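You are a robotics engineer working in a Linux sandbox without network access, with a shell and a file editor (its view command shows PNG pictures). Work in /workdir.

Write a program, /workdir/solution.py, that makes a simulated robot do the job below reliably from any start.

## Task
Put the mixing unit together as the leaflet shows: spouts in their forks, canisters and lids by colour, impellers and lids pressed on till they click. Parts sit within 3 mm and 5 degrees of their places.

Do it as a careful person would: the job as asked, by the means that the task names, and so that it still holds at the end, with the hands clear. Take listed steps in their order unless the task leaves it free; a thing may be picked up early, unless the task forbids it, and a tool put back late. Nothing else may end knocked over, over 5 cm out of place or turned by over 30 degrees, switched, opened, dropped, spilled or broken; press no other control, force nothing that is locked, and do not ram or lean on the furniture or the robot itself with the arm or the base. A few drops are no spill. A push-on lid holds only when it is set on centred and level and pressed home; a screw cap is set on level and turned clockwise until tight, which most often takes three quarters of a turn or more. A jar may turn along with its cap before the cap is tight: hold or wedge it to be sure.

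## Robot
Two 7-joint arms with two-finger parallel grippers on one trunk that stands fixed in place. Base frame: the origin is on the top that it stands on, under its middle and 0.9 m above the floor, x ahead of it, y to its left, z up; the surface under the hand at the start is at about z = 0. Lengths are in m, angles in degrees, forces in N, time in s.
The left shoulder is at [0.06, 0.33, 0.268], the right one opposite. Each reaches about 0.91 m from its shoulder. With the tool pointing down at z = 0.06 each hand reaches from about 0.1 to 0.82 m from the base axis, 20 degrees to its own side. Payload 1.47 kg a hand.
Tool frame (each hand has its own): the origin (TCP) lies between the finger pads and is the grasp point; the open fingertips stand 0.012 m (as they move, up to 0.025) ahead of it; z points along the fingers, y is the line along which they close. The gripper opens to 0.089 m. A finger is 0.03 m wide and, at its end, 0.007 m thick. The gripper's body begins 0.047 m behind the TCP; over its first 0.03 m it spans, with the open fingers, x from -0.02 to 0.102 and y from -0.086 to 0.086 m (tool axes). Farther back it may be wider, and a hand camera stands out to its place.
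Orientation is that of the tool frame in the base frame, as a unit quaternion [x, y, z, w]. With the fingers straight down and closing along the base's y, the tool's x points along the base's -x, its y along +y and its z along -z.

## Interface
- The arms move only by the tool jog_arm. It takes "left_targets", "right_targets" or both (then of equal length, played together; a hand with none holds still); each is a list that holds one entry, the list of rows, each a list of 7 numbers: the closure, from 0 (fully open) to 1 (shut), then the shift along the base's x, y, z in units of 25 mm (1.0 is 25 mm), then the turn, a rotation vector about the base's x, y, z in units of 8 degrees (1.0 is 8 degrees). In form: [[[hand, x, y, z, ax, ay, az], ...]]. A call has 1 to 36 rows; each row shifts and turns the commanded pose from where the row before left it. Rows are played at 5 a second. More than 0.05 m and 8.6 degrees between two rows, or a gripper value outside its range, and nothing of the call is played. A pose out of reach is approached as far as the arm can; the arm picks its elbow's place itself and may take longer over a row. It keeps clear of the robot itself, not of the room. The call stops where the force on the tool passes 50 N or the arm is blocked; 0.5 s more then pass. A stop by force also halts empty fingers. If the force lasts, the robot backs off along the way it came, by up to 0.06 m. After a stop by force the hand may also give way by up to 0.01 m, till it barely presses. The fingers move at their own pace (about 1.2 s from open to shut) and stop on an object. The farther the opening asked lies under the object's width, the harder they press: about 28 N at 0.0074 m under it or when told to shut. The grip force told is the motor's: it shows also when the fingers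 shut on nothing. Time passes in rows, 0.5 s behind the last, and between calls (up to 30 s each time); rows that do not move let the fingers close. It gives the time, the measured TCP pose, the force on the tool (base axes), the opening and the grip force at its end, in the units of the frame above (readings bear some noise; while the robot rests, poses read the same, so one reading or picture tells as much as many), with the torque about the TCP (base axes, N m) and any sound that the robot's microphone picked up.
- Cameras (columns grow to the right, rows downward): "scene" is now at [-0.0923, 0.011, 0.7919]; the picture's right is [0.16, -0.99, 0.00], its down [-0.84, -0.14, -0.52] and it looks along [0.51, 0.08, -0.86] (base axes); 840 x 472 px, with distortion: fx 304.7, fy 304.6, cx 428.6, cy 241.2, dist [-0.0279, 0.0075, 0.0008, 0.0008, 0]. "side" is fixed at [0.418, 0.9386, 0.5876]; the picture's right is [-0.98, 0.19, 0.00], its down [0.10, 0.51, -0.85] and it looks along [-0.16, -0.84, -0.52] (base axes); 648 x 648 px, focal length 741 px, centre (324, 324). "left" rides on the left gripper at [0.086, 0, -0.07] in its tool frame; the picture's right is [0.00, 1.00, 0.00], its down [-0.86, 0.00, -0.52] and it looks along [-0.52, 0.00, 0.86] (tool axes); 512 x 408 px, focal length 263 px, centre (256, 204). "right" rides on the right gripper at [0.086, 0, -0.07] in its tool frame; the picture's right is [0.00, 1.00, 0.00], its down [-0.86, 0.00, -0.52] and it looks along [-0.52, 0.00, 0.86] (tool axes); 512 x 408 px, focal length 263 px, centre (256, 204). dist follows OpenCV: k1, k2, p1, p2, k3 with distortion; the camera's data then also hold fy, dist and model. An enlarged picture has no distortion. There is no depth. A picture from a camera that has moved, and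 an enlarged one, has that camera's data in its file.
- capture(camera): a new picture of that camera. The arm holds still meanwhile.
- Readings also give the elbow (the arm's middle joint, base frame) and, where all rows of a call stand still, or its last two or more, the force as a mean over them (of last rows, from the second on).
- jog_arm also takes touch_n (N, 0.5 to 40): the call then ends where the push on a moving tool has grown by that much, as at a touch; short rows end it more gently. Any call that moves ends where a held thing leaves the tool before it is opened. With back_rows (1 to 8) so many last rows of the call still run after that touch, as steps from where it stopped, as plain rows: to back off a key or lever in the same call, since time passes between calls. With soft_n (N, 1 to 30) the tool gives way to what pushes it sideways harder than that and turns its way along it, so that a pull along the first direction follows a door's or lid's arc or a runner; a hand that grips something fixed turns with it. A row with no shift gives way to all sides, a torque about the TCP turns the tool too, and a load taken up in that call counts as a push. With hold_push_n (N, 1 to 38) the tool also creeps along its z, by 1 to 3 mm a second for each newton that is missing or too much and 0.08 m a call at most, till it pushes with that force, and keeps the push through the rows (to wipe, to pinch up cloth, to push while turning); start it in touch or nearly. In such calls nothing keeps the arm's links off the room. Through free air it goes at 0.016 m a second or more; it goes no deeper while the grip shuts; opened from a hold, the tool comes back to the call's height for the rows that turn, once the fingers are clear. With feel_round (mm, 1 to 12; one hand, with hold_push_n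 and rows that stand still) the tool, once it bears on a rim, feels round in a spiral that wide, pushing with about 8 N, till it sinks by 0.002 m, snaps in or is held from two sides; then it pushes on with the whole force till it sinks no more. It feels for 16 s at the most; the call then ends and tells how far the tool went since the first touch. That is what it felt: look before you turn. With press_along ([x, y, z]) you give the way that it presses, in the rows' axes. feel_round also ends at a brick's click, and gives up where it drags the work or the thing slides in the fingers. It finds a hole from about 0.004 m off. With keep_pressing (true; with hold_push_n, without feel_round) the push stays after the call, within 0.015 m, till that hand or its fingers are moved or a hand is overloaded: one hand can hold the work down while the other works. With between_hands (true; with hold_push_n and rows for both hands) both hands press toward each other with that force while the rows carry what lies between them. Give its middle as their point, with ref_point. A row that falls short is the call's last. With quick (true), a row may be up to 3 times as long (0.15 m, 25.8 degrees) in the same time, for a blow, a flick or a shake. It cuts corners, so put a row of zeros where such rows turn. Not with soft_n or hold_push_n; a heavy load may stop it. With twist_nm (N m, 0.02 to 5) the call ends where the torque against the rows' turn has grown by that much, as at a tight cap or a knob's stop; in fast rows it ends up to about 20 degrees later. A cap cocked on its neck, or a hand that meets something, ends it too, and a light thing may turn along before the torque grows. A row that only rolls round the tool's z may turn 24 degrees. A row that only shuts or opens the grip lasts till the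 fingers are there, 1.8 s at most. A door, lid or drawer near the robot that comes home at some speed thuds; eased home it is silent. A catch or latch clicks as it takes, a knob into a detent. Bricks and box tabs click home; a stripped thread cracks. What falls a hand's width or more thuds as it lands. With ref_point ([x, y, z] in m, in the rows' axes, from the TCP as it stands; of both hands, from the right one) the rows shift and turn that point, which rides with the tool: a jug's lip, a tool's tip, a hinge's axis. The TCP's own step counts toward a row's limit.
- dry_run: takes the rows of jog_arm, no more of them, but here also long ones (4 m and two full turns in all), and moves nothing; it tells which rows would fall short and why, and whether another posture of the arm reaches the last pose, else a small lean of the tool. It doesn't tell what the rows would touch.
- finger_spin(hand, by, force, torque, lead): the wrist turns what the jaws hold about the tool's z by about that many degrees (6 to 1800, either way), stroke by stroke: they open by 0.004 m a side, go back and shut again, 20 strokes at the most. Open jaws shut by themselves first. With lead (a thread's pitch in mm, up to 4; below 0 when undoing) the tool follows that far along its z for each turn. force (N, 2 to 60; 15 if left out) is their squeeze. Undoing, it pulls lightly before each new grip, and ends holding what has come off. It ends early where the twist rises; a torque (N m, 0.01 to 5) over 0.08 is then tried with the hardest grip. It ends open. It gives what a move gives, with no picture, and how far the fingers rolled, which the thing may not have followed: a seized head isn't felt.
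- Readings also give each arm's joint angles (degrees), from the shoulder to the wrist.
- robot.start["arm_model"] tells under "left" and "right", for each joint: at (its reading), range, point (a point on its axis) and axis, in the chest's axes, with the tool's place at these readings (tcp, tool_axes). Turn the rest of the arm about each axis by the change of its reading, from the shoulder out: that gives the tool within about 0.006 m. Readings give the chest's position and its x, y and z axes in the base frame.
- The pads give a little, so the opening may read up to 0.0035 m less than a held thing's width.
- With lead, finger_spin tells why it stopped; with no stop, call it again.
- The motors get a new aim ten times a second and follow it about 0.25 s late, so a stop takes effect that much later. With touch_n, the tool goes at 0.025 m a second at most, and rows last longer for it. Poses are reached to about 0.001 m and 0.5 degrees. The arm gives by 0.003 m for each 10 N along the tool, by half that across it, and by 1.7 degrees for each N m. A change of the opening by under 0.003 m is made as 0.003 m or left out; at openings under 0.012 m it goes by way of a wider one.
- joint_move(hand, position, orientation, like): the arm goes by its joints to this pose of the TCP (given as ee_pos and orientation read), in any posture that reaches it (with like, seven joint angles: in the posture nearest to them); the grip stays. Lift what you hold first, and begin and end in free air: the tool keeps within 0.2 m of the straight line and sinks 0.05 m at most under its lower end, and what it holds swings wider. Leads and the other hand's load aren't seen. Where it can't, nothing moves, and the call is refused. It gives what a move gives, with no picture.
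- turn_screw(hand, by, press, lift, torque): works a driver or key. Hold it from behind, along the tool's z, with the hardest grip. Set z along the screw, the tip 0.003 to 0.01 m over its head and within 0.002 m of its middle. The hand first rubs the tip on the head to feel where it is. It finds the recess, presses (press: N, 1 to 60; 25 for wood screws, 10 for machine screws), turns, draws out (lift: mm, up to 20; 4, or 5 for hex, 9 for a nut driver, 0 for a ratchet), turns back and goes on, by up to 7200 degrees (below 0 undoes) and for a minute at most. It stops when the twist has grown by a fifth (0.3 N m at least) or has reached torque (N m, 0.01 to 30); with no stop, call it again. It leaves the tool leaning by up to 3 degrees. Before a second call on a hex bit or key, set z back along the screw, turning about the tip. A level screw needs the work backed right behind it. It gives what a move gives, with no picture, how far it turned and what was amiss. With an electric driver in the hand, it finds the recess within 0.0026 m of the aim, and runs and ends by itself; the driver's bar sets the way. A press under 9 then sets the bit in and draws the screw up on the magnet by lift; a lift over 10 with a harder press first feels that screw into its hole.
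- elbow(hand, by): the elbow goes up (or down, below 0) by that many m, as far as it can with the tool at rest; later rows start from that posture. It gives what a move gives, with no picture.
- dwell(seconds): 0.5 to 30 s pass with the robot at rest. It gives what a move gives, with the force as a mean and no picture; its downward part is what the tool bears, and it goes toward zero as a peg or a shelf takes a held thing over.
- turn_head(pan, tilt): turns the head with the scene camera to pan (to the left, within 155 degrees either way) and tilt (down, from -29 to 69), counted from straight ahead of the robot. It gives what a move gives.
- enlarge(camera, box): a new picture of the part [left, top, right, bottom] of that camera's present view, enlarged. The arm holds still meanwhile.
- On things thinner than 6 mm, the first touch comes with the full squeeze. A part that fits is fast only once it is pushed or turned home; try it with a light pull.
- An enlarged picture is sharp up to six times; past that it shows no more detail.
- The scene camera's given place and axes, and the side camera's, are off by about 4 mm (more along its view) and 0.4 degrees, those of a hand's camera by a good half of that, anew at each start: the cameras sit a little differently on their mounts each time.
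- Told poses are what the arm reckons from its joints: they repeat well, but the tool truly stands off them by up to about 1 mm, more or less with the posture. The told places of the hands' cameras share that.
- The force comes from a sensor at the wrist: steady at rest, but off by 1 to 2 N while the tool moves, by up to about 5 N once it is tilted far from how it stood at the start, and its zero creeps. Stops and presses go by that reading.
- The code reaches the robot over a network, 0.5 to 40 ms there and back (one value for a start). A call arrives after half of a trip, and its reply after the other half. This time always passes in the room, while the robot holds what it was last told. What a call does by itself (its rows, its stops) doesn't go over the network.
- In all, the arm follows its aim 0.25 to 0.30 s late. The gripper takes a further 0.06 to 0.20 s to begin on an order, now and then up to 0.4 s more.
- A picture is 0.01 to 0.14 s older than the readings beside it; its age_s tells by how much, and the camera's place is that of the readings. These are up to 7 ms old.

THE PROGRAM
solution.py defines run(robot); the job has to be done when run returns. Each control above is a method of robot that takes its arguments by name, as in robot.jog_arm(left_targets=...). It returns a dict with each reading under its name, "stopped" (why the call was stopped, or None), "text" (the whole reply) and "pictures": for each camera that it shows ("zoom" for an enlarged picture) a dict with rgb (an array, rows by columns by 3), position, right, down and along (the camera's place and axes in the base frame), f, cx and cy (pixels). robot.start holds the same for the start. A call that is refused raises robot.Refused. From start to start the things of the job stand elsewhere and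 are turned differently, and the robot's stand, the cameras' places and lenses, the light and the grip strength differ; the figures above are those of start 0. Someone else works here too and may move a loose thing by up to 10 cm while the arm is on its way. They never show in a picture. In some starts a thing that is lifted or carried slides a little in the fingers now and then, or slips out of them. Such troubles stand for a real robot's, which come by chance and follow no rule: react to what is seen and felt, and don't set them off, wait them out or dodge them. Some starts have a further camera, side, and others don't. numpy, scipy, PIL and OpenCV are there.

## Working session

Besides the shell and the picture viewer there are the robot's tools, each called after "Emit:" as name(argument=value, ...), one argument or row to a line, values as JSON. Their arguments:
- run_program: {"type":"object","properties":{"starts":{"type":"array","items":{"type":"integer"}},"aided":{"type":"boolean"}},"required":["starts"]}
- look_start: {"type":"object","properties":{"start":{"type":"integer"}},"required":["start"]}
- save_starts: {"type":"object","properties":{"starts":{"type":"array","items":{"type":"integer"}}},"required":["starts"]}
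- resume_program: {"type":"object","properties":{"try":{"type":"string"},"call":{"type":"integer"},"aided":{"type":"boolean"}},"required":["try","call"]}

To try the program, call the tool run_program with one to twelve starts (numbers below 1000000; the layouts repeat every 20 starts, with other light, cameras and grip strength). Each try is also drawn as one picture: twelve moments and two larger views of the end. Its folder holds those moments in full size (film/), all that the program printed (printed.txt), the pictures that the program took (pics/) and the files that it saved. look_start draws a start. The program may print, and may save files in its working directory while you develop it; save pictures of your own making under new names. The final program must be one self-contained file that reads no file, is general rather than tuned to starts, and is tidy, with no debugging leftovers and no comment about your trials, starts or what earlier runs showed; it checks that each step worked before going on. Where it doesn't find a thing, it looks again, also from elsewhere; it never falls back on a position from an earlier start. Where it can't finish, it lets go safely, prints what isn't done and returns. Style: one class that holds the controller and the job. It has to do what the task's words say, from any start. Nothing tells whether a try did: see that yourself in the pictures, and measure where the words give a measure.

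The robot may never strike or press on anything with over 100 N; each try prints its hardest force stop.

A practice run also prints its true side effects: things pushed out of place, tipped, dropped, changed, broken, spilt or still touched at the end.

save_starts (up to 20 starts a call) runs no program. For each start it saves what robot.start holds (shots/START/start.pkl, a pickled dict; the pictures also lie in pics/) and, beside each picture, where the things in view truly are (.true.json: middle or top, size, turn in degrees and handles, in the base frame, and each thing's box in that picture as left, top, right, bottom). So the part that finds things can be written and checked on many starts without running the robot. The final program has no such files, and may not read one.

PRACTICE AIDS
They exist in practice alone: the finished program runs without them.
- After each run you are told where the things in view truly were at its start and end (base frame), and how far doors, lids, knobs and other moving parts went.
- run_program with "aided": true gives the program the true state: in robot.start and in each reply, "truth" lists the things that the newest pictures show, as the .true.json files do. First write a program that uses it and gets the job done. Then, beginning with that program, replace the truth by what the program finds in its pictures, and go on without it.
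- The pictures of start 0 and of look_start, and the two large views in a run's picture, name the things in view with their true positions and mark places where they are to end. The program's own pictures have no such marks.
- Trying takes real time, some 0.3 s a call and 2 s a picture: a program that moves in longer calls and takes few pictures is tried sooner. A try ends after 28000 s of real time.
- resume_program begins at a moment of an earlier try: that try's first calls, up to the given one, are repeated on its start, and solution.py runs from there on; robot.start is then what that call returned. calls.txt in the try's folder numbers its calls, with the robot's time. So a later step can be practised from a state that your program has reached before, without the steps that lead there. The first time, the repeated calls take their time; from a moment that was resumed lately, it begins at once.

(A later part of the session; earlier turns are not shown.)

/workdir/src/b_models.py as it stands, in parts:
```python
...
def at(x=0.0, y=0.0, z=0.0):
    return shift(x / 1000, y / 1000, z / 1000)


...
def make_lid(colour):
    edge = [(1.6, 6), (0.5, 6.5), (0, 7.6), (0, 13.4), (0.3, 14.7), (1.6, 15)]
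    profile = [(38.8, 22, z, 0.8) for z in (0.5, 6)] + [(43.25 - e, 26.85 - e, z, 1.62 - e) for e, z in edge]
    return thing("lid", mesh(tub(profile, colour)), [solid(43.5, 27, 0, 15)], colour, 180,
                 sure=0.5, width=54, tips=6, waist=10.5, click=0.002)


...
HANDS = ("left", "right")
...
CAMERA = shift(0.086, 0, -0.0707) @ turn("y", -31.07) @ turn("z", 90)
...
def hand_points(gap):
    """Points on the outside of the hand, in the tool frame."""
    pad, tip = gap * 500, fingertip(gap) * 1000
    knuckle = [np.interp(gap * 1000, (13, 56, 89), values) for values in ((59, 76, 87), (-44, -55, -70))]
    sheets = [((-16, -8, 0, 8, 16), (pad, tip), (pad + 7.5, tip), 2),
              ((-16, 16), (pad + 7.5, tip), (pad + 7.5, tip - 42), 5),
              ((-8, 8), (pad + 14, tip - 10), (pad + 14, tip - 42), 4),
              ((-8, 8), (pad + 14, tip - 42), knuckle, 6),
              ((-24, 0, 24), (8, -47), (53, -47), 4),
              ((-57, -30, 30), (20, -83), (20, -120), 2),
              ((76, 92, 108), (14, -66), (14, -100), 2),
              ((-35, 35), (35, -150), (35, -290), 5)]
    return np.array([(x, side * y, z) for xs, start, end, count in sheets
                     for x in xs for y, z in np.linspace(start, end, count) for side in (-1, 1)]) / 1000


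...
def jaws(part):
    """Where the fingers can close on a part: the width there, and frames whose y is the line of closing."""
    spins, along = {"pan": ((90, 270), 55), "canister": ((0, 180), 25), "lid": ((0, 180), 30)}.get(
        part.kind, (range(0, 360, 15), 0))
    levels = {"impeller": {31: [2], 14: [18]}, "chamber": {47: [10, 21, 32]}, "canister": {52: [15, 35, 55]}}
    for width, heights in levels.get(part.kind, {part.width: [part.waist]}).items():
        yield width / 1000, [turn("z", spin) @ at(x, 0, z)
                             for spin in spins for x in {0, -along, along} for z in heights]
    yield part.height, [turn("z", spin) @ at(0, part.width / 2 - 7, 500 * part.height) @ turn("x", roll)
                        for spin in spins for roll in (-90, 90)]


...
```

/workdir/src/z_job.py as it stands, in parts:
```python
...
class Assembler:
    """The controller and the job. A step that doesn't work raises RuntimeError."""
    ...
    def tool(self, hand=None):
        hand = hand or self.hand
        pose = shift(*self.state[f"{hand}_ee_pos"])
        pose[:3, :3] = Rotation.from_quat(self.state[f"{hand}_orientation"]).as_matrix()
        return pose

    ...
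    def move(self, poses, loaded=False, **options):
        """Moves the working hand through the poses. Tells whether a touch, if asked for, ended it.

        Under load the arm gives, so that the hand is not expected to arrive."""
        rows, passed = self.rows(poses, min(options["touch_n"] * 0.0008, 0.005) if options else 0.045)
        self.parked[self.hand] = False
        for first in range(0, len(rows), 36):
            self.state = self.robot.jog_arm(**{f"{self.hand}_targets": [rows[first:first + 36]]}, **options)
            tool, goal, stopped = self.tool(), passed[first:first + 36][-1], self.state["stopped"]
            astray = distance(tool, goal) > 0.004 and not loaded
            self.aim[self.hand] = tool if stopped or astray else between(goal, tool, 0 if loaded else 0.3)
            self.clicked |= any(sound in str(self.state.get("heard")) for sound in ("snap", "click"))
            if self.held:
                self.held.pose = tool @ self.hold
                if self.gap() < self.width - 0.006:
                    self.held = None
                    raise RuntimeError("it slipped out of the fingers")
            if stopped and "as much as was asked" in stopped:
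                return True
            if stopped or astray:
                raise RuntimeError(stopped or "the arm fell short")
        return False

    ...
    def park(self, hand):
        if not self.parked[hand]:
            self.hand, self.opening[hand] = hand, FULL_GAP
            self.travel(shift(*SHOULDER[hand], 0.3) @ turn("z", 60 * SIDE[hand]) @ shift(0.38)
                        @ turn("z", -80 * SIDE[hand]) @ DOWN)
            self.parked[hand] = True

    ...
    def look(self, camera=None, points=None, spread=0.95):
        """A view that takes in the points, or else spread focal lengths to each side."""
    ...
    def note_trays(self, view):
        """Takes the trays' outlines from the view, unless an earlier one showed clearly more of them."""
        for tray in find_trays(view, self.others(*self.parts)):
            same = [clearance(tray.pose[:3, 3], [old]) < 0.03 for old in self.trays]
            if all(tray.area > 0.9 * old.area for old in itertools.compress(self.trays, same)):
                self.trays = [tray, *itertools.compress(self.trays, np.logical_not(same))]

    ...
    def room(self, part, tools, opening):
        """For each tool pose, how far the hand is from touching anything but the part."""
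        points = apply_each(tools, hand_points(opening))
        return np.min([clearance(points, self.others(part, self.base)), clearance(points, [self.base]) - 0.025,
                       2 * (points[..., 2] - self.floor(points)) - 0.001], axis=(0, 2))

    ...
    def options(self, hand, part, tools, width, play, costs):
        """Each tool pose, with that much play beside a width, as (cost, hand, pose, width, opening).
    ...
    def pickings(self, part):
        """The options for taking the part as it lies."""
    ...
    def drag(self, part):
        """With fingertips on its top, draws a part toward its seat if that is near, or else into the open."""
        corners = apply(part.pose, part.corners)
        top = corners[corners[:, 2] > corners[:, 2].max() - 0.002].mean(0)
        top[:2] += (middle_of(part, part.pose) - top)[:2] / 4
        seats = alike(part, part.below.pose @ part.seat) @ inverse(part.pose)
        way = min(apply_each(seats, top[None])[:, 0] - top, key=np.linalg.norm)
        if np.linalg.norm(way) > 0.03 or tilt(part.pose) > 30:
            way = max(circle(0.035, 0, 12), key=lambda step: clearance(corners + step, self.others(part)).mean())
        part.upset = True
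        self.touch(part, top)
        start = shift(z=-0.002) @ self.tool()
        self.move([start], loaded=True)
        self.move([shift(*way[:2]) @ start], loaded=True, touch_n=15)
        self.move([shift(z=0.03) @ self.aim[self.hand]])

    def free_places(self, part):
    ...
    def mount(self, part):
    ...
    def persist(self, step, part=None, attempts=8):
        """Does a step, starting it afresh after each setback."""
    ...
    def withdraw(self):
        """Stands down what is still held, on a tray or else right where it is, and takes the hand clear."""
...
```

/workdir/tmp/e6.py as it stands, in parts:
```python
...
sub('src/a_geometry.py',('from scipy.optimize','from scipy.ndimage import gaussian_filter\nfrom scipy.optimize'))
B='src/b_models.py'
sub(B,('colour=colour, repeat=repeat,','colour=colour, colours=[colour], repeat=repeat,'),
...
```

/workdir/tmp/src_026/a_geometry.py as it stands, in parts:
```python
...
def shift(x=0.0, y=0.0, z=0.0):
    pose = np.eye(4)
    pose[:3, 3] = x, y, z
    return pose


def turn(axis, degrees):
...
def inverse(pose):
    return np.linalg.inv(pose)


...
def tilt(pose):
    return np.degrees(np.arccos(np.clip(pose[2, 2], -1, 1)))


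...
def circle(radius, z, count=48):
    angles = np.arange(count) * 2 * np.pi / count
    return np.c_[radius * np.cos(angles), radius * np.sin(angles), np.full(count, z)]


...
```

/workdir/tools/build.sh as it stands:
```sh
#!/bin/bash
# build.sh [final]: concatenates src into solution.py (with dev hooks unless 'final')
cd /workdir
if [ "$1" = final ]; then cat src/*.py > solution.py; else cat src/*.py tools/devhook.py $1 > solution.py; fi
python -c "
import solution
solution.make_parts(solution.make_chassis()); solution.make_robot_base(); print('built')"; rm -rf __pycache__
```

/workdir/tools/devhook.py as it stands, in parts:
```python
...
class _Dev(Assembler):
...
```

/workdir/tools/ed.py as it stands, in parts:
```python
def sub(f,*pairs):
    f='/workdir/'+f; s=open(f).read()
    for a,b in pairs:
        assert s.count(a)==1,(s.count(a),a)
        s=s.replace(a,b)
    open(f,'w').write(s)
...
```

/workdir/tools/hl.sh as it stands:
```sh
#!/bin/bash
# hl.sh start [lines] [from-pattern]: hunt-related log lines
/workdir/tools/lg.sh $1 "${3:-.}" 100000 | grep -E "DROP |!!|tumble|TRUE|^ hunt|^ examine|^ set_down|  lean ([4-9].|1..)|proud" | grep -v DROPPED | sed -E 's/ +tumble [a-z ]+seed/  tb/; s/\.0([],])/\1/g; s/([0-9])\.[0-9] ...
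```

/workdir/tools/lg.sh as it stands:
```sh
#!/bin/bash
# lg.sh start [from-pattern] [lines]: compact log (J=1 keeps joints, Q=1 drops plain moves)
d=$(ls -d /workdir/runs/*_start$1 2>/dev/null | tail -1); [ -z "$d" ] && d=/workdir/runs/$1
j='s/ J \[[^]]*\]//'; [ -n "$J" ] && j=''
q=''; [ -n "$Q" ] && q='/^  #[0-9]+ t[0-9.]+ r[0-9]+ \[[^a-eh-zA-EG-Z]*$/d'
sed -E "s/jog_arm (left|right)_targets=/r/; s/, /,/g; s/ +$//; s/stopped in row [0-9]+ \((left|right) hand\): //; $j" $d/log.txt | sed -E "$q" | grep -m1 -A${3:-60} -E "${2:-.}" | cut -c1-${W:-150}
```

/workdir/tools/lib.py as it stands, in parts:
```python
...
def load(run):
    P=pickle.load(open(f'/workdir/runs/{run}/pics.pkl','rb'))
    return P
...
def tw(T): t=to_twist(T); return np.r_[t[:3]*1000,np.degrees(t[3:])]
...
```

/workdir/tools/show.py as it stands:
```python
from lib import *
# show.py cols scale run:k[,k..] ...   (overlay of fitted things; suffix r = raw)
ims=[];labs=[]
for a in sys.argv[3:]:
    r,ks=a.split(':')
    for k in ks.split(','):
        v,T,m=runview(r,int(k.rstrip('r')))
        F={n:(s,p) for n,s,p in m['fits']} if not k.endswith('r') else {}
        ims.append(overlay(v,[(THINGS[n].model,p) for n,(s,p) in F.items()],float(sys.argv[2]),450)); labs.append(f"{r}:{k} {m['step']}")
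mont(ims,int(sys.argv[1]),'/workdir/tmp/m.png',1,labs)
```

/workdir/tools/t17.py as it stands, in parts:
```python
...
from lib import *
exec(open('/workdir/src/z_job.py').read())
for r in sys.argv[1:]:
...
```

View /workdir/tmp/m.png

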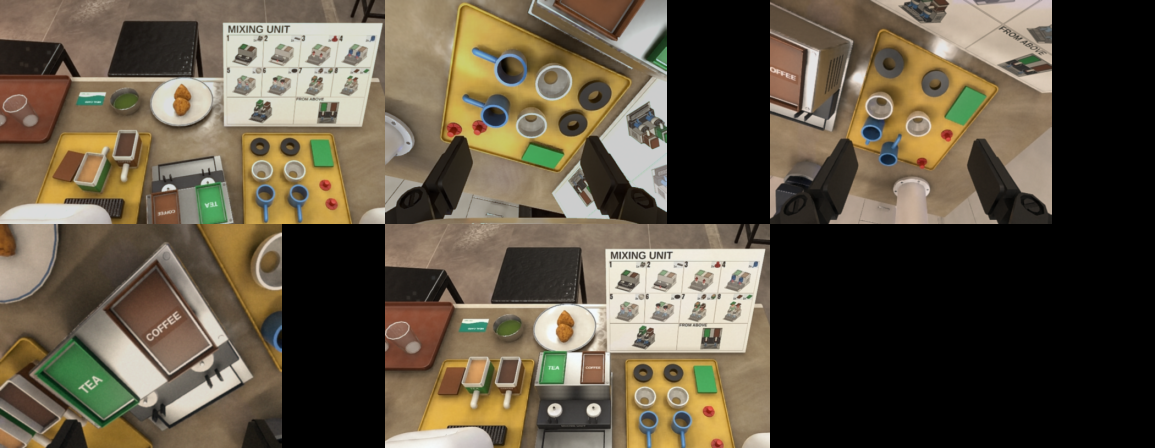

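```bash
cd /workdir/tools; cat ex.py; grep -n "fingers' way" -B9 ../runs/027_start91/log.txt | grep -v "^--" | sed -E 's/ J \[[^]]*\]//; s/^[0-9]+.//' | cut -c1-150 | head -42; ./hl.sh 99 14
```

```text
# ex.py scale start:name[:nth[r]] ... : pictures of the nth examine of that part
from lib import *
ims=[];labs=[]
for a in sys.argv[2:]:
    r,name,n=(a.split(':')+['0'])[:3]; P=pickle.load(open(rundir(r)+'/pics.pkl','rb'))
    G=[list(g) for k,g in itertools.groupby(range(len(P)),lambda k:P[k]['step']) if k=='examine '+name][int(n.rstrip('r'))][-3:]
    print(a,G)
    for k in G:
        v,T,m=runview(r,k); ims.append(overlay(v,[] if n.endswith('r') else [(THINGS[x].model,p) for x,s,p in m['fits'][-1:]],float(sys.argv[1]),250)); labs.append(f'{r}:{k}')
mont(ims,6 if float(sys.argv[1])<0.55 else 3,'/workdir/tmp/m.png',1,labs)
 approach tea lid left
  #404 t691.6 jog_arm left_targets=1 [448.2, 111.0, 312.6] F [-0.2, 0.2, -0.2] g 0.0209  
  #406 t695.1 jog_arm left_targets=15 [437.6, 67.7, 251.0] F [-0.3, 0.4, -0.1] g 0.0209  
  #407 pic 99 left f504
    reg tea lid 0.81 d [0.8 1.4 0.4 -0.3 -0.1 -0.2]
  #408 t697.6 jog_arm left_targets=4 touch_n=6 [437.9, 64.6, 232.6] F [-0.1, 0.2, -0.1] g 0.0209  
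    pick left (434.3,58.3,182.8 h-27.3 t8.4) polar [  0.46 -31.49   4.19]
  #409 t700.2 jog_arm left_targets=13 touch_n=5 [435.9, 60.0, 199.2] F [-0.5, 0.6, 0.6] g 0.0209 stopped in row 11 (left hand): TOUCH 
  #410 t701.3 jog_arm left_targets=5 touch_n=5 [435.7, 59.9, 199.2] F [-0.6, 0.2, 0.4] g 0.0209 stopped in row 3 (left hand): TOUCH 
 !! something is in the fingers' way
  #437 t755.1 jog_arm left_targets=21 [249.6, 658.8, 300.1] F [-0.1, 0.1, -0.1] g 0.0887  
  #438 t756.9 jog_arm right_targets=1 [249.5, -658.5, 301.0] F [-0.8, 0.2, 0.4] g 0.0203  
  #440 t763.8 jog_arm right_targets=32 [437.3, 69.1, 252.0] F [-0.7, 0.2, 0.7] g 0.0203  
  #441 pic 108 right f486
    reg tea lid 0.84 d [-0.2 -0.0 0.2 0.0 0.1 0.0]
  #442 t765.4 jog_arm right_targets=5 touch_n=6 [436.0, 65.2, 231.8] F [-0.9, 0.0, 0.4] g 0.0203  
    pick right (433.0,58.8,181.9 h153.0 t8.5) polar [  0.57  47.27 105.73]
  #443 t768.2 jog_arm right_targets=13 touch_n=5 [434.5, 61.8, 197.6] F [-0.7, 0.3, 0.5] g 0.0203 stopped in row 11 (right hand): TOUCH 
  #444 t769.7 jog_arm right_targets=5 touch_n=5 [433.7, 59.9, 188.9] F [-0.2, 1.7, 1.2] g 0.0203 stopped in row 5 (right hand): TOUCH 
 !! something is in the fingers' way
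  #472 t836.4 jog_arm left_targets=21 [249.7, 659.2, 299.9] F [-0.2, 0.1, -0.2] g 0.0887  
  #473 t838.1 jog_arm right_targets=1 [249.7, -658.7, 300.9] F [-0.6, 0.3, 0.5] g 0.0209  
  #475 t845.0 jog_arm right_targets=32 [438.1, 67.0, 250.2] F [-0.7, 0.1, 0.6] g 0.0209  
  #476 pic 117 right f502
    reg tea lid 0.80 d [0.5 -0.0 0.0 0.0 -0.4 -0.1]
  #477 t846.7 jog_arm right_targets=5 touch_n=6 [437.5, 64.4, 231.5] F [-0.5, 0.4, 0.6] g 0.0209  
    pick right (433.7,58.4,181.4 h-27.6 t8.2) polar [  0.57  47.06 -74.67]
  #478 t849.4 jog_arm right_targets=13 touch_n=5 [434.6, 60.7, 198.4] F [-0.6, 0.4, 1.5] g 0.0209 stopped in row 11 (right hand): TOUCH 
  #479 t850.5 jog_arm right_targets=5 touch_n=5 [434.6, 60.8, 198.4] F [-1.1, 0.2, 1.5] g 0.0209 stopped in row 3 (right hand): TOUCH 
 !! something is in the fingers' way
 approach tea lid left
  #507 t913.6 jog_arm left_targets=1 [448.4, 110.0, 312.1] F [-0.3, 0.0, 0.0] g 0.0216  
  #509 t917.1 jog_arm left_targets=15 [463.5, 52.7, 241.9] F [-0.4, 0.0, 0.2] g 0.0216  
  #510 pic 126 left f493
    reg tea lid 0.67 d [0.2 -0.0 0.1 0.0 0.3 0.0]
  #511 t919.8 jog_arm left_targets=5 touch_n=6 [456.2, 52.6, 223.4] F [-0.7, -0.1, 0.0] g 0.0216  
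    pick left (438.4,55.3,176.9 h-29.8 t21.5) polar [  0.55 -31.2    1.41]
  #512 t922.3 jog_arm left_targets=13 touch_n=5 [446.6, 54.5, 196.3] F [-0.4, 0.0, 0.5] g 0.0216 stopped in row 10 (left hand): TOUCH 
  #513 t923.3 jog_arm left_targets=6 touch_n=5 [446.5, 54.6, 196.3] F [-0.3, -0.1, 0.5] g 0.0212 stopped in row 3 (left hand): TOUCH 
 !! something is in the fingers' way
  #540 t979.3 jog_arm left_targets=20 [249.9, 659.3, 300.3] F [-0.1, -0.1, -0.1] g 0.0887  
  #541 t981.0 jog_arm right_targets=1 [249.7, -659.2, 300.0] F [-0.8, 0.4, 0.5] g 0.0216  
 !! it slipped out of the fingers
 hunt tea lid left
  tb [455,-56,38] ev 89 0.77 (451,-72,30 h89 t50) T130 9.5s
 examine tea lid left
  tb [457,-72,26] ev 172 0.65 (451,-71,30 h89 t50) T129 10.7s
 !! no hand could take it where it lay
 hunt tea lid left
  tb [457,-71,34] ev 116 0.88 (450,-71,30 h89 t46) T133 8.9s
 examine tea lid left
  tb [456,-71,25] ev 190 0.68 (450,-71,30 h89 t46) T133 9.1s
 !! no hand could take it where it lay
 hunt tea lid left
  tb [456,-71,34] ev 108 0.86 (450,-71,29 h-90 t43) T137 8.9s
 examine tea lid left
```

```bash
cd /workdir/tools; python ex.py 0.5 "91:tea lid:0" "99:tea lid:0" "99:tea lid:5" ; cp ../tmp/m.png ../tmp/m1.png; python show.py 3 0.7 91:99,108,126; python - <<'E'
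import cv2,numpy as np
a=cv2.imread('/workdir/tmp/m1.png');b=cv2.imread('/workdir/tmp/m.png')
w=max(a.shape[1],b.shape[1]); p=lambda i:np.pad(i,((0,0),(0,w-i.shape[1]),(0,0)))
cv2.imwrite('/workdir/tmp/m.png',np.vstack([p(a),p(b)]))
E
grep -n "^ drag" -A9 ../runs/027_start99/log.txt | grep -v "^--" | sed -E 's/ J \[[^]]*\]//; s/^[0-9]+.//' | cut -c1-150 | head -20; ./hl.sh 99 100 | grep -A1 examine | grep tb
```

```text
91:tea lid:0 [96, 97, 98]
99:tea lid:0 [85, 86]
99:tea lid:5 [120, 121]
 drag tea lid left
  #362 t579.6 jog_arm left_targets=1 [462.7, -14.6, 195.2] F [0.2, 0.0, 0.7] g 0.0  
  #364 t581.5 jog_arm left_targets=7 [469.3, -73.8, 101.0] F [0.3, 0.1, 1.0] g 0.0  
  #365 t582.3 jog_arm left_targets=1 [469.1, -72.5, 85.7] F [0.4, 0.0, 1.1] g 0.0  
  #366 t584.3 jog_arm left_targets=7 touch_n=3 [469.3, -73.2, 74.4] F [0.5, -0.2, 1.7] g 0.0 stopped in row 7 (left hand): TOUCH 
  #367 t585.2 jog_arm left_targets=1 [469.5, -73.2, 73.9] F [1.4, -0.2, 3.1] g 0.0  
  #368 t587.3 jog_arm left_targets=7 touch_n=15 [447.5, -73.9, 79.2] F [0.4, 0.0, 1.8] g 0.0 stopped in row 7 (left hand): TOUCH 
  #369 t588.0 jog_arm left_targets=1 [447.3, -73.5, 109.0] F [0.5, 0.0, 0.6] g 0.0  
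 !! no hand could take it where it lay
 recover tea lid left
 drag tea lid left
  #393 t643.7 jog_arm left_targets=1 [461.4, -12.7, 193.2] F [0.2, 0.0, 0.7] g 0.0  
  #395 t645.7 jog_arm left_targets=7 [467.8, -71.7, 95.2] F [0.2, 0.1, 1.0] g 0.0  
  #396 t646.4 jog_arm left_targets=1 [467.8, -71.4, 79.3] F [0.2, -0.1, 0.7] g 0.0  
  #397 t648.4 jog_arm left_targets=7 touch_n=3 [467.7, -71.6, 69.4] F [0.2, 0.0, 0.7] g 0.0 stopped in row 7 (left hand): TOUCH 
  #398 t649.2 jog_arm left_targets=1 [468.1, -71.8, 69.2] F [0.5, -0.2, 2.2] g 0.0  
  #399 t651.4 jog_arm left_targets=8 touch_n=15 [432.3, -71.1, 67.8] F [0.2, 0.2, 0.9] g 0.0  
  #400 t652.1 jog_arm left_targets=1 [432.4, -71.2, 97.4] F [0.1, 0.3, 0.7] g 0.0  
 !! no hand could take it where it lay
 recover tea lid left
  tb [457,-72,26] ev 172 0.65 (451,-71,30 h89 t50) T129 10.7s
  tb [456,-71,25] ev 190 0.68 (450,-71,30 h89 t46) T133 9.1s
  tb [456,-71,24] ev 205 0.71 (450,-71,30 h89 t43) T136 8.6s
  tb [456,-71,23] ev 157 0.62 (450,-71,29 h89 t40) T139 8.4s
  tb [452,-71,21] ev 174 0.68 (448,-71,27 h-90 t33) T146 7.8s
  tb [451,-71,20] ev 149 0.63 (447,-71,27 h-90 t29) T150 9.0s
  tb [450,-71,20] ev 149 0.63 (446,-70,27 h-89 t29) T151 8.7s
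```

View /workdir/tmp/m.png

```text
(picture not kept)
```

```bash
cd /workdir; python - <<'E'
import glob,re
for d in sorted(glob.glob('runs/02[01247]_*')):
    L=open(d+'/log.txt').read().split('\n'); out=[]
    for i,l in enumerate(L):
        if l.startswith(' bring '):
            name=' '.join(l.split()[1:-1])
            for m in L[i+1:i+14]:
                if m.startswith((' insert',' recover',' DROP')): break
                g=re.match(r' +reg '+name+r' ([\d.]+) d \[(.*)\]',m)
                if g:
                    v=[float(x) for x in g[2].split()]
                    if max(map(abs,v[:3]))>2.5 and d[5:8]>'021': out.append(f'slide {name.split()[-1]} {g[1]} {[round(x) for x in v]}')
        if '!! it slipped' in l:
            j=[k for k in range(i) if re.match(r' (bring|approach|insert|set_down) ',L[k])][-1]
            out.append('OUT '+L[j].strip()+' '+re.sub(r' [FJ] \[[^]]*\]|jog_arm|\(.*hand\)|_targets','',L[i-1].strip())[:95])
    if out: print(d[5:],*out,sep='\n   ')
E
```

```text
021_start40
   OUT bring pan left #63 t123.6  left=14 [212.6, 65.9, 204.6] g 0.0227 stopped in row 5 : the held thing left the to
022_start61
   OUT bring tea lid right #292 t469.8  right=29 [450.4, -97.1, 228.2] g 0.0189 stopped in row 17 : the held thing left th
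022_start63
   slide lid 0.67 [-1, 0, -3, 0, 0, 0]
022_start64
   slide pan 0.79 [0, 0, -3, 0, 0, 0]
   slide lid 0.85 [0, 0, -5, 0, 0, 0]
   slide lid 0.68 [0, 0, -3, 0, 0, 0]
022_start74
   slide canister 0.78 [0, 0, -5, 0, 1, 0]
   OUT bring coffee lid left #361 t593.5  left=28 [387.3, 13.7, 258.2] g 0.0185 stopped in row 27 : the held thing left the 
022_start75
   slide lid 0.74 [-1, 0, -5, 0, 0, 0]
024_start60
   slide pan 0.77 [0, -7, -4, 3, 0, 0]
024_start63
   slide pan 0.81 [0, 0, -5, 0, 0, 0]
   slide lid 0.74 [1, 0, -3, 0, 1, 0]
024_start64
   slide canister 0.81 [-1, 0, -5, 0, 1, 0]
024_start66
   OUT set_down pan right #51 t112.5  right=36 [156.1, 255.0, 145.1] g 0.0109 stopped in row 7 : the held thing left the 
024_start67
   slide pan 0.83 [0, 0, -5, -1, 0, 0]
   slide chamber 0.66 [4, 0, 1, 0, -9, -1]
   OUT approach tea canister right #466 t774.2  left=2 [355.3, 382.8, 125.3] g 0.0352 stopped in row 2 : the held thing left the t
024_start79
   slide impeller 0.73 [-4, 1, 3, 0, -1, 0]
027_start81
   slide lid 0.54 [0, 0, -7, 0, 0, 0]
027_start82
   slide canister 0.72 [-1, 0, -5, 0, 1, 0]
   slide lid 0.87 [-1, 0, -7, 0, 0, 0]
027_start91
   OUT bring coffee canister left #312 t501.2  left=10 [404.5, 243.6, 149.0] g 0.0196 stopped in row 1 : the held thing left the 
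   OUT bring tea lid right #378 t628.9  right=28 [393.7, 92.3, 259.0] g 0.0151 stopped in row 27 : the held thing left the
027_start93
   OUT bring pan right #74 t132.6  right=15 [265.3, 38.6, 208.7] g 0.0265 stopped in row 7 : the held thing left the t
   slide pan 0.70 [0, -3, -3, -10, 0, 0]
   slide impeller 0.65 [-3, -1, -5, 4, -12, 0]
027_start94
   slide canister 0.81 [-1, 0, -4, 0, 1, 0]
   OUT bring coffee lid left #364 t581.3  left=28 [440.3, 321.8, 232.5] g 0.0 stopped in row 10 : the held thing left the to
027_start98
   OUT approach coffee canister left #340 t569.2  left=3 [331.5, 296.9, 138.0] g 0.018 stopped in row 3 : the held thing left the to
   slide lid 0.82 [0, 0, -6, 0, 0, 0]
027_start99
   slide canister 0.79 [-1, 0, -5, 0, 1, 0]
   OUT bring tea lid right #339 t514.6  right=28 [367.8, 56.6, 252.1] g 0.0196 stopped in row 25 : the held thing left the
```

```bash
cd /workdir/tools && python - <<'E'
from ed import *
sub('src/b_models.py',
("sure=0.5, width=54, tips=6, waist=10.5, click=0.002)","sure=0.5, width=54, tips=4, waist=10.5, drop=0.002, click=0.002)"),
("              ((-8, 8), (pad + 14, tip - 10),","              ((-8, -3, 3, 8), (pad + 14, tip - 10),"),
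('''[turn("z", spin) @ at(0, part.width / 2 - 7, 500 * part.height) @ turn("x", roll)
                        for spin in spins for roll in (-90, 90)]''','''[turn("z", spin) @ at(x, part.width / 2 - 7, 500 * part.height) @ turn("x", roll)
                        for spin in spins for x in {0, -along, along} for roll in (-90, 90)]'''))
sub('src/z_job.py',
('min(options["touch_n"] * 0.0008, 0.005) if options','min(0.0008 * min(options.values()), 0.005) if options'),
("circle(0.035, 0, 12)","circle(0.05, 0, 12)"),
('''        start = shift(z=-0.002) @ self.tool()
        self.move([start], loaded=True)
        self.move([shift(*way[:2]) @ start], loaded=True, touch_n=15)
        self.move([shift(z=0.03) @ self.aim[self.hand]])
''','''        self.move([shift(*way[:2]) @ self.aim[self.hand]], loaded=True, hold_push_n=3, touch_n=15)
        self.move([shift(z=0.03) @ self.aim[self.hand]], loaded=True)
        self.aim[self.hand] = self.tool()
'''))
E
cat > mkresume.py <<'E'
# mkresume.py run "part name" [lost]: writes tmp/rh.py, a hook restoring the state at that part's mount (or first hunt); prints the call to resume at
from lib import *
r,name=sys.argv[1:3]; lost=len(sys.argv)>3; P=load(r)
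k=[i for i,m in enumerate(P) if m['step']==('hunt ' if lost else 'approach ')+name][0]; m=P[k]
corr={h:[inverse(q['tool']@CAMERA)@q['pose'] for q in P if q['cam']==h][-1].tolist() for h in HANDS}
gains={q['cam']:q.get('gains',np.ones(3)).tolist() for q in P}
last=[q['things'][name] for q in P[k:] if name in q['things']][0]
open('/workdir/tmp/rh.py','w').write(f'''
def _resume(s):
    T={ {n:p.tolist() for n,p in m['things'].items()} }
    s.correction={{h:np.array(c) for h,c in {corr}.items()}}; s.gains={{h:np.array(c) for h,c in {gains}.items()}}
    for i in [s.chassis,s.leaflet,*s.parts]: i.pose=np.array(T[i.name]) if i.name in T else None
    k=[p.name for p in s.parts].index({name!r})
    for p in s.parts[:k]: p.mounted=True
    s.parts[k].upset={lost}; s.parts[k].place=np.array({last[:3,3].tolist()})
    for h in HANDS: s.park(h)
    s.robot.turn_head(pan=0,tilt=56); s.note_trays(s.look('scene',spread=0.72))
    for p in s.parts[k:]: s.persist(lambda:s.mount(p),p)
    s.withdraw()
_Dev.run=_resume
''')
print('call',m['n'])
E
cat > t20.py <<'E'
from lib import *
exec(open('/workdir/src/z_job.py').read())
A=Assembler(SimpleNamespace(start=pickle.load(open('/workdir/shots/11/start.pkl','rb')))); by={t.name:t for t in [A.chassis,A.leaflet,*A.parts]}; P=load('027_start91'); A.hand='left'
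for k in (99,108,117,126):
    m=P[k]
    for nm,t in by.items(): t.pose=m['things'].get(nm)
    part=by['tea lid']; print(k,A.room(part,np.array([m['tool']@shift(z=z) for z in (0.05,0.055,0.06,0.07)]),m['gap'])*1000)
part.upset=True
for o in sorted(A.pickings(part),key=lambda o:o[0])[:6]: print(round(o[0],1),o[1],tw(inverse(part.pose)@o[2]).round(),round(180-tilt(o[2])),o[3],o[4],A.room(part,o[2][None],o[4])*1000)
E
python t20.py; python mkresume.py 027_start91 "tea lid" lost; ./build.sh tmp/rh.py
```

```text
99 [ 3.02  0.6  -0.12 -1.56]
108 [ 2.24  1.38  0.65 -0.8 ]
117 [ 3.34  0.69  0.01 -1.34]
126 [ 0.92 -0.18 -0.75 -2.22]
81.1 left [40. 39.  8. 90.  0. -0.] 8 0.015 0.027 [7.93]
81.3 left [37. 41.  8. 90.  8.  8.] 13 0.015 0.027 [7.4]
81.5 left [32. 35.  8. 90.  8.  8.] 13 0.015 0.027 [4.12]
81.6 left [43. 37.  8. 90. -8. -8.] 13 0.015 0.027 [7.16]
81.8 left [35. 34.  7. 90.  0. -0.] 8 0.015 0.027 [3.28]
81.9 right [  40.   39.    8.   -0. -127.  127.] 8 0.015 0.027 [7.93]
call 388
built
```

Emit:
resume_program(
  try="027_start91",
  call=387,
  aided=true,
)

```text
start 91: the program ran to its end; ended at 877 s after 125 calls; force stops 0; side effects: none; picture: runs/031_start91/film.png
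truly, at the start (base frame, m): mixer chassis middle [0.32, 0.06, 0.063], turned -90.0 degrees; mixer drip pan middle [0.245, 0.31, 0.014], turned -90.0 degrees; blue whipper chamber middle [0.217, -0.127, 0.025], turned 9.0 degrees; white mixer funnel middle [0.343, -0.125, 0.023], turned -90.0 degrees; black steam cover middle [0.43, -0.125, 0.012], turned -90.0 degrees; green tea canister middle [0.381, 0.33, 0.039], turned -90.0 degrees; blue whipper chamber middle [0.254, -0.215, 0.025], turned -90.0 degrees; white mixer funnel middle [0.343, -0.212, 0.023], turned -90.0 degrees; black steam cover middle [0.43, -0.212, 0.012], turned -90.0 degrees; brown coffee canister middle [0.381, 0.243, 0.039], turned -90.0 degrees; red impeller middle [0.23, -0.289, 0.015], turned 54.0 degrees; green canister lid middle [0.41, -0.3, 0.012], turned -90.0 degrees; red impeller middle [0.299, -0.284, 0.015], turned -152.0 degrees; brown canister lid middle [0.405, 0.417, 0.012], turned -90.0 degrees; yellow draining tray middle [0.33, -0.21, 0.006], turned -90.0 degrees; samosa middle [0.57, 0.115, 0.032], turned 90.0 degrees
truly, at the end (base frame, m): mixer chassis middle [0.32, 0.06, 0.063], turned -90.0 degrees; mixer drip pan middle [0.232, 0.061, 0.018], turned 90.0 degrees; blue whipper chamber middle [0.282, 0.01, 0.061], turned -89.0 degrees; white mixer funnel middle [0.302, 0.111, 0.093], turned 90.0 degrees; black steam cover middle [0.303, 0.112, 0.114], turned 90.0 degrees; green tea canister middle [0.36, 0.11, 0.151], turned -90.0 degrees; blue whipper chamber middle [0.281, 0.111, 0.061], turned -90.0 degrees; white mixer funnel middle [0.303, 0.01, 0.093], turned 21.0 degrees; black steam cover middle [0.303, 0.01, 0.114], turned 91.0 degrees; brown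 coffee canister middle [0.36, 0.01, 0.151], turned -90.0 degrees; red impeller middle [0.302, 0.01, 0.059], turned -134.0 degrees; green canister lid middle [0.385, 0.11, 0.188], turned -90.0 degrees; red impeller middle [0.302, 0.11, 0.059], turned 25.0 degrees; brown canister lid middle [0.385, 0.01, 0.188], turned 90.0 degrees; chai jug middle [0.3, 0.641, 0.05], turned 90.0 degrees; sugar cube middle [0.293, 0.786, 0.01], turned 90.0 degrees
```

```bash
cd /workdir/tools; ./hl.sh 91 20; grep -n "height\|heard" ../runs/031_start91/log.txt | sed -E 's/ J \[[^]]*\]//' | cut -c1-160; python mkresume.py 027_start99 "tea lid" lost; ./build.sh tmp/rh.py
```

```text
 hunt tea lid right
  tb [433,57,154] ev 81 0.74 (425,65,142 h-27 t82) T82 8.1s
 examine tea lid right
  tb [422,59,143] ev 131 0.58 (425,65,141 h-27 t81) T82 8.5s
    TRUE [0.422,0.058,0.143] yaw 63 tilt 82 mine [0.4221,0.0584,0.1427]
    lean 90
 set_down tea lid left
 hunt tea lid left
  tb [314,310,26] ev 113 0.94 (314,314,3 h1 t0) T1 8.0s
 examine tea lid left
  tb [315,314,11] ev 310 0.95 (315,314,3 h-178 t0) T0 8.6s
    TRUE [0.315,0.314,0.012] yaw 91 tilt 0 mine [0.3152,0.3143,0.0111]
91:    height 0.49
103:  #87 t827.1 jog_arm left_targets=1 [385.5, 110.4, 219.2] F [-4.1, 4.3, 15.1] g 0.0  {'heard': 'snap'}
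135:    height 1.3
148:  #119 t869.3 jog_arm left_targets=1 [385.7, 9.9, 219.3] F [-5.4, 5.8, 24.3] g 0.0  {'heard': 'snap'}
builtTraceback (most recent call last):
  File "/workdir/tools/mkresume.py", line 7, in <module>
    last=[q['things'][name] for q in P[k:] if name in q['things']][0]
         ~~~~~~~~~~~~~~~~~~~~~~~~~~~~~~~~~~~~~~~~~~~~~~~~~~~~~~~~~^^^
IndexError: list index out of range
```

```bash
cd /workdir/tools; sed -i "s/^last=.*/last=[f[2] for q in P[k:] for f in q['fits'] if f[0]==name][0]/" mkresume.py; python mkresume.py 027_start99 "tea lid" lost && ./build.sh tmp/rh.py
```

```text
call 349
built
```

Emit:
resume_program(
  try="027_start99",
  call=348,
  aided=true,
)

```text
start 99: the program ran to its end; ended at 1041 s after 242 calls; force stops 0; side effects: none; picture: runs/032_start99/film.png
truly, at the start (base frame, m): mixer chassis middle [0.27, 0.06, 0.063], turned -90.0 degrees; mixer drip pan middle [0.185, 0.377, 0.014], turned -97.0 degrees; blue whipper chamber middle [0.194, -0.118, 0.025], turned -36.0 degrees; white mixer funnel middle [0.293, -0.125, 0.023], turned -90.0 degrees; black steam cover middle [0.393, -0.122, 0.012], turned 173.0 degrees; green tea canister middle [0.331, 0.33, 0.039], turned -90.0 degrees; blue whipper chamber middle [0.204, -0.215, 0.025], turned -90.0 degrees; white mixer funnel middle [0.293, -0.212, 0.023], turned -90.0 degrees; black steam cover middle [0.384, -0.229, 0.012], turned 84.0 degrees; brown coffee canister middle [0.331, 0.243, 0.039], turned -90.0 degrees; red impeller middle [0.15, -0.273, 0.015], turned 136.0 degrees; green canister lid middle [0.36, -0.3, 0.012], turned -90.0 degrees; red impeller middle [0.232, -0.306, 0.015], turned -66.0 degrees; brown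 canister lid middle [0.316, 0.431, 0.012], turned 81.0 degrees; mixing unit leaflet middle [0.555, -0.23, 0.133], turned -90.0 degrees; samosa middle [0.52, 0.115, 0.032], turned 90.0 degrees
truly, at the end (base frame, m): mixer chassis middle [0.261, 0.056, 0.063], turned -93.0 degrees; mixer drip pan middle [0.172, 0.061, 0.018], turned -93.0 degrees; blue whipper chamber middle [0.219, 0.008, 0.061], turned -93.0 degrees; white mixer funnel middle [0.24, 0.007, 0.093], turned -33.0 degrees; black steam cover middle [0.24, 0.007, 0.114], turned -40.0 degrees; green tea canister middle [0.303, 0.104, 0.151], turned -93.0 degrees; blue whipper chamber middle [0.224, 0.108, 0.061], turned -93.0 degrees; white mixer funnel middle [0.246, 0.106, 0.093], turned 17.0 degrees; black steam cover middle [0.246, 0.106, 0.114], turned -169.0 degrees; brown coffee canister middle [0.297, 0.005, 0.151], turned -93.0 degrees; red impeller middle [0.24, 0.007, 0.059], turned -74.0 degrees; green canister lid middle [0.453, -0.073, 0.021], turned 0.0 degrees; red impeller middle [0.245, 0.107, 0.059], turned 101.0 degrees; brown canister lid middle [0.316, 0.431, 0.012], turned 81.0 degrees; mixing unit leaflet middle [0.56, -0.231, 0.133], turned -91.0 degrees; yellow draining tray middle [0.28, -0.21, 0.006], turned -90.0 degrees
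tea lid: no hand could take it where it lay
tea lid: no hand could take it where it lay
tea lid: no hand could take it where it lay
tea lid: no hand could take it where it lay
tea lid: no hand could take it where it lay
tea lid: no hand could take it where it lay
tea lid: no hand could take it where it lay
tea lid: no hand could take it where it lay
CRASH
```

```bash
cd /workdir/tools; tail -4 ../runs/032_start99/log.txt | cut -c1-100; grep -E "^ drag|hold_push|reg chassis|TRUE|touch_n=3" ../runs/032_start99/log.txt | sed -E 's/ J \[[^]]*\]//; s/jog_arm|_targets//g' | cut -c1-170 | head -40; grep "reg chassis" ../runs/027_start99/log.txt | awk '{gsub(/[\[\]]/,""); if ($5^2+$6^2>4) print NR, $0}'; grep -c "reg chassis" ../runs/027_start99/log.txt; grep -n "reg chassis\|slipped" ../runs/027_start99/log.txt | tail -14
```

```text
    raise RuntimeError("too many setbacks")
RuntimeError: too many setbacks

END mounted 11 sim 1041.1 real 717 cpu 135
    TRUE [0.457, -0.072, 0.026] yaw 0.0 tilt 129 mine [0.456, -0.0722, 0.0253]
 drag tea lid right
  #25 t600.4  right=7 touch_n=3 [466.5, -72.2, 70.9] F [-0.3, 1.1, -0.5] g 0.0 stopped in row 6 (right hand): TOUCH 
  #26 t605.1  right=21 hold_push_n=3 touch_n=15 [422.1, -97.2, 53.0] F [0.0, 0.9, -0.7] g 0.0  
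    reg chassis 0.72 d [0.1 -0.1 -0.0 0.0 0.0 -0.0]
    TRUE [0.457, -0.072, 0.025] yaw 0.0 tilt 131 mine [0.4571, -0.0711, 0.0259]
 drag tea lid left
  #56 t667.2  left=7 touch_n=3 [468.4, -69.9, 70.2] F [0.2, 0.1, 0.7] g 0.0 stopped in row 7 (left hand): TOUCH 
  #57 t672.0  left=21 hold_push_n=3 touch_n=15 [429.2, -92.5, 58.2] F [8.2, 3.3, 2.6] g 0.0  
    reg chassis 0.66 d [-0.2 -0.1 0.0 0.0 0.0 -0.1]
    TRUE [0.456, -0.072, 0.024] yaw 0.0 tilt 136 mine [0.457, -0.0717, 0.0244]
 drag tea lid left
  #86 t729.4  left=7 touch_n=3 [469.2, -69.5, 72.1] F [0.2, 0.3, 0.6] g 0.0 stopped in row 7 (left hand): TOUCH 
  #87 t733.3  left=21 hold_push_n=3 touch_n=15 [445.7, -88.1, 65.7] F [0.1, 0.0, 0.9] g 0.0 stopped in row 17 (left hand): TOUCH 
    reg chassis 0.68 d [2.7 1.5 0.0 0.0 0.0 -0.5]
    TRUE [0.455, -0.073, 0.023] yaw -1.0 tilt 142 mine [0.4549, -0.0717, 0.0228]
 drag tea lid left
  #116 t791.3  left=7 touch_n=3 [466.4, -75.7, 69.4] F [0.4, 0.3, 1.0] g 0.0 stopped in row 7 (left hand): TOUCH 
  #117 t795.1  left=21 hold_push_n=3 touch_n=15 [442.7, -92.2, 65.1] F [0.4, -0.1, 0.9] g 0.0 stopped in row 17 (left hand): TOUCH 
    reg chassis 0.65 d [2.4 1.1 0.0 0.0 0.0 -0.9]
    TRUE [0.453, -0.073, 0.022] yaw -1.0 tilt 144 mine [0.4539, -0.0719, 0.0225]
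 drag tea lid left
  #146 t852.2  left=7 touch_n=3 [465.1, -75.7, 68.1] F [0.6, 0.4, 1.0] g 0.0 stopped in row 7 (left hand): TOUCH 
  #147 t856.3  left=21 hold_push_n=3 touch_n=15 [439.9, -93.6, 63.8] F [-0.1, 0.3, 0.6] g 0.0 stopped in row 18 (left hand): TOUCH 
    reg chassis 0.63 d [3.2 1.6 0.0 0.0 0.0 -0.9]
    TRUE [0.453, -0.073, 0.022] yaw -1.0 tilt 145 mine [0.4539, -0.0719, 0.0223]
 drag tea lid left
  #176 t913.7  left=7 touch_n=3 [465.0, -75.0, 68.2] F [0.7, 0.4, 1.4] g 0.0 stopped in row 7 (left hand): TOUCH 
  #177 t918.0  left=21 hold_push_n=3 touch_n=15 [436.1, -94.4, 64.2] F [-0.2, 0.1, 0.8] g 0.0 stopped in row 20 (left hand): TOUCH 
    reg chassis 0.68 d [0.8 0.5 0.0 0.0 0.0 -0.3]
    TRUE [0.453, -0.073, 0.022] yaw -1.0 tilt 145 mine [0.4541, -0.0717, 0.0219]
 drag tea lid left
  #207 t975.7  left=7 touch_n=3 [464.7, -71.5, 63.9] F [0.2, 0.5, 1.1] g 0.0 stopped in row 7 (left hand): TOUCH 
  #208 t980.5  left=21 hold_push_n=3 touch_n=15 [420.3, -97.0, 55.5] F [0.2, 0.3, 0.9] g 0.0  
    reg chassis 0.63 d [0.1 -0.3 0.0 0.0 0.0 -0.2]
    TRUE [0.453, -0.073, 0.021] yaw 0.0 tilt 146 mine [0.4534, -0.0724, 0.0219]
 drag tea lid left
  #237 t1035.6  left=7 touch_n=3 [464.1, -72.2, 63.4] F [0.1, 0.3, 1.4] g 0.0 stopped in row 7 (left hand): TOUCH 
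  #238 t1040.4  left=21 hold_push_n=3 touch_n=15 [420.1, -97.2, 55.8] F [0.0, 0.3, 1.1] g 0.0  
1     reg chassis 0.61 d -4.3 0.4 0.0 0.0 0.0 0.1
2     reg chassis 0.49 d 1.7 -2.2 0.0 0.0 0.0 0.0
4     reg chassis 0.81 d 1.5 -3.6 0.0 0.0 0.0 -0.2
5     reg chassis 0.75 d -4.9 4.2 0.0 0.0 0.0 0.2
6     reg chassis 0.71 d 4.2 4.0 0.0 0.0 0.0 0.2
22     reg chassis 0.63 d 4.1 -0.7 0.0 0.0 0.0 0.0
25     reg chassis 0.64 d 3.2 -1.1 0.0 0.0 0.0 0.1
27     reg chassis 0.59 d 3.1 -1.0 0.0 0.0 0.0 0.0
27
261:    reg chassis 0.77 d [-0.1 -0.2 0.0 0.0 0.0 0.4]
265:    reg chassis 0.84 d [0.1 0.1 0.0 0.0 0.0 -0.2]
438:    reg chassis 0.50 d [-0.1 -1.0 0.0 0.0 0.0 -0.3]
442:    reg chassis 0.58 d [0.0 0.1 0.0 0.0 0.0 -0.1]
475:    reg chassis 0.64 d [-0.3 -0.3 0.0 0.0 0.0 -0.1]
479:    reg chassis 0.58 d [-0.1 -0.1 0.0 0.0 0.0 -0.1]
511: !! it slipped out of the fingers
518:    reg chassis 0.69 d [0.6 1.2 0.0 0.0 0.0 0.3]
555:    reg chassis 0.63 d [4.1 -0.7 0.0 0.0 0.0 0.0]
592:    reg chassis 0.63 d [-0.3 0.1 0.0 0.0 0.0 0.2]
629:    reg chassis 0.56 d [1.0 0.3 0.0 0.0 0.0 -0.1]
666:    reg chassis 0.64 d [3.2 -1.1 0.0 0.0 0.0 0.1]
704:    reg chassis 0.62 d [0.5 -0.2 0.0 0.0 0.0 -0.0]
742:    reg chassis 0.59 d [3.1 -1.0 0.0 0.0 0.0 0.0]
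```

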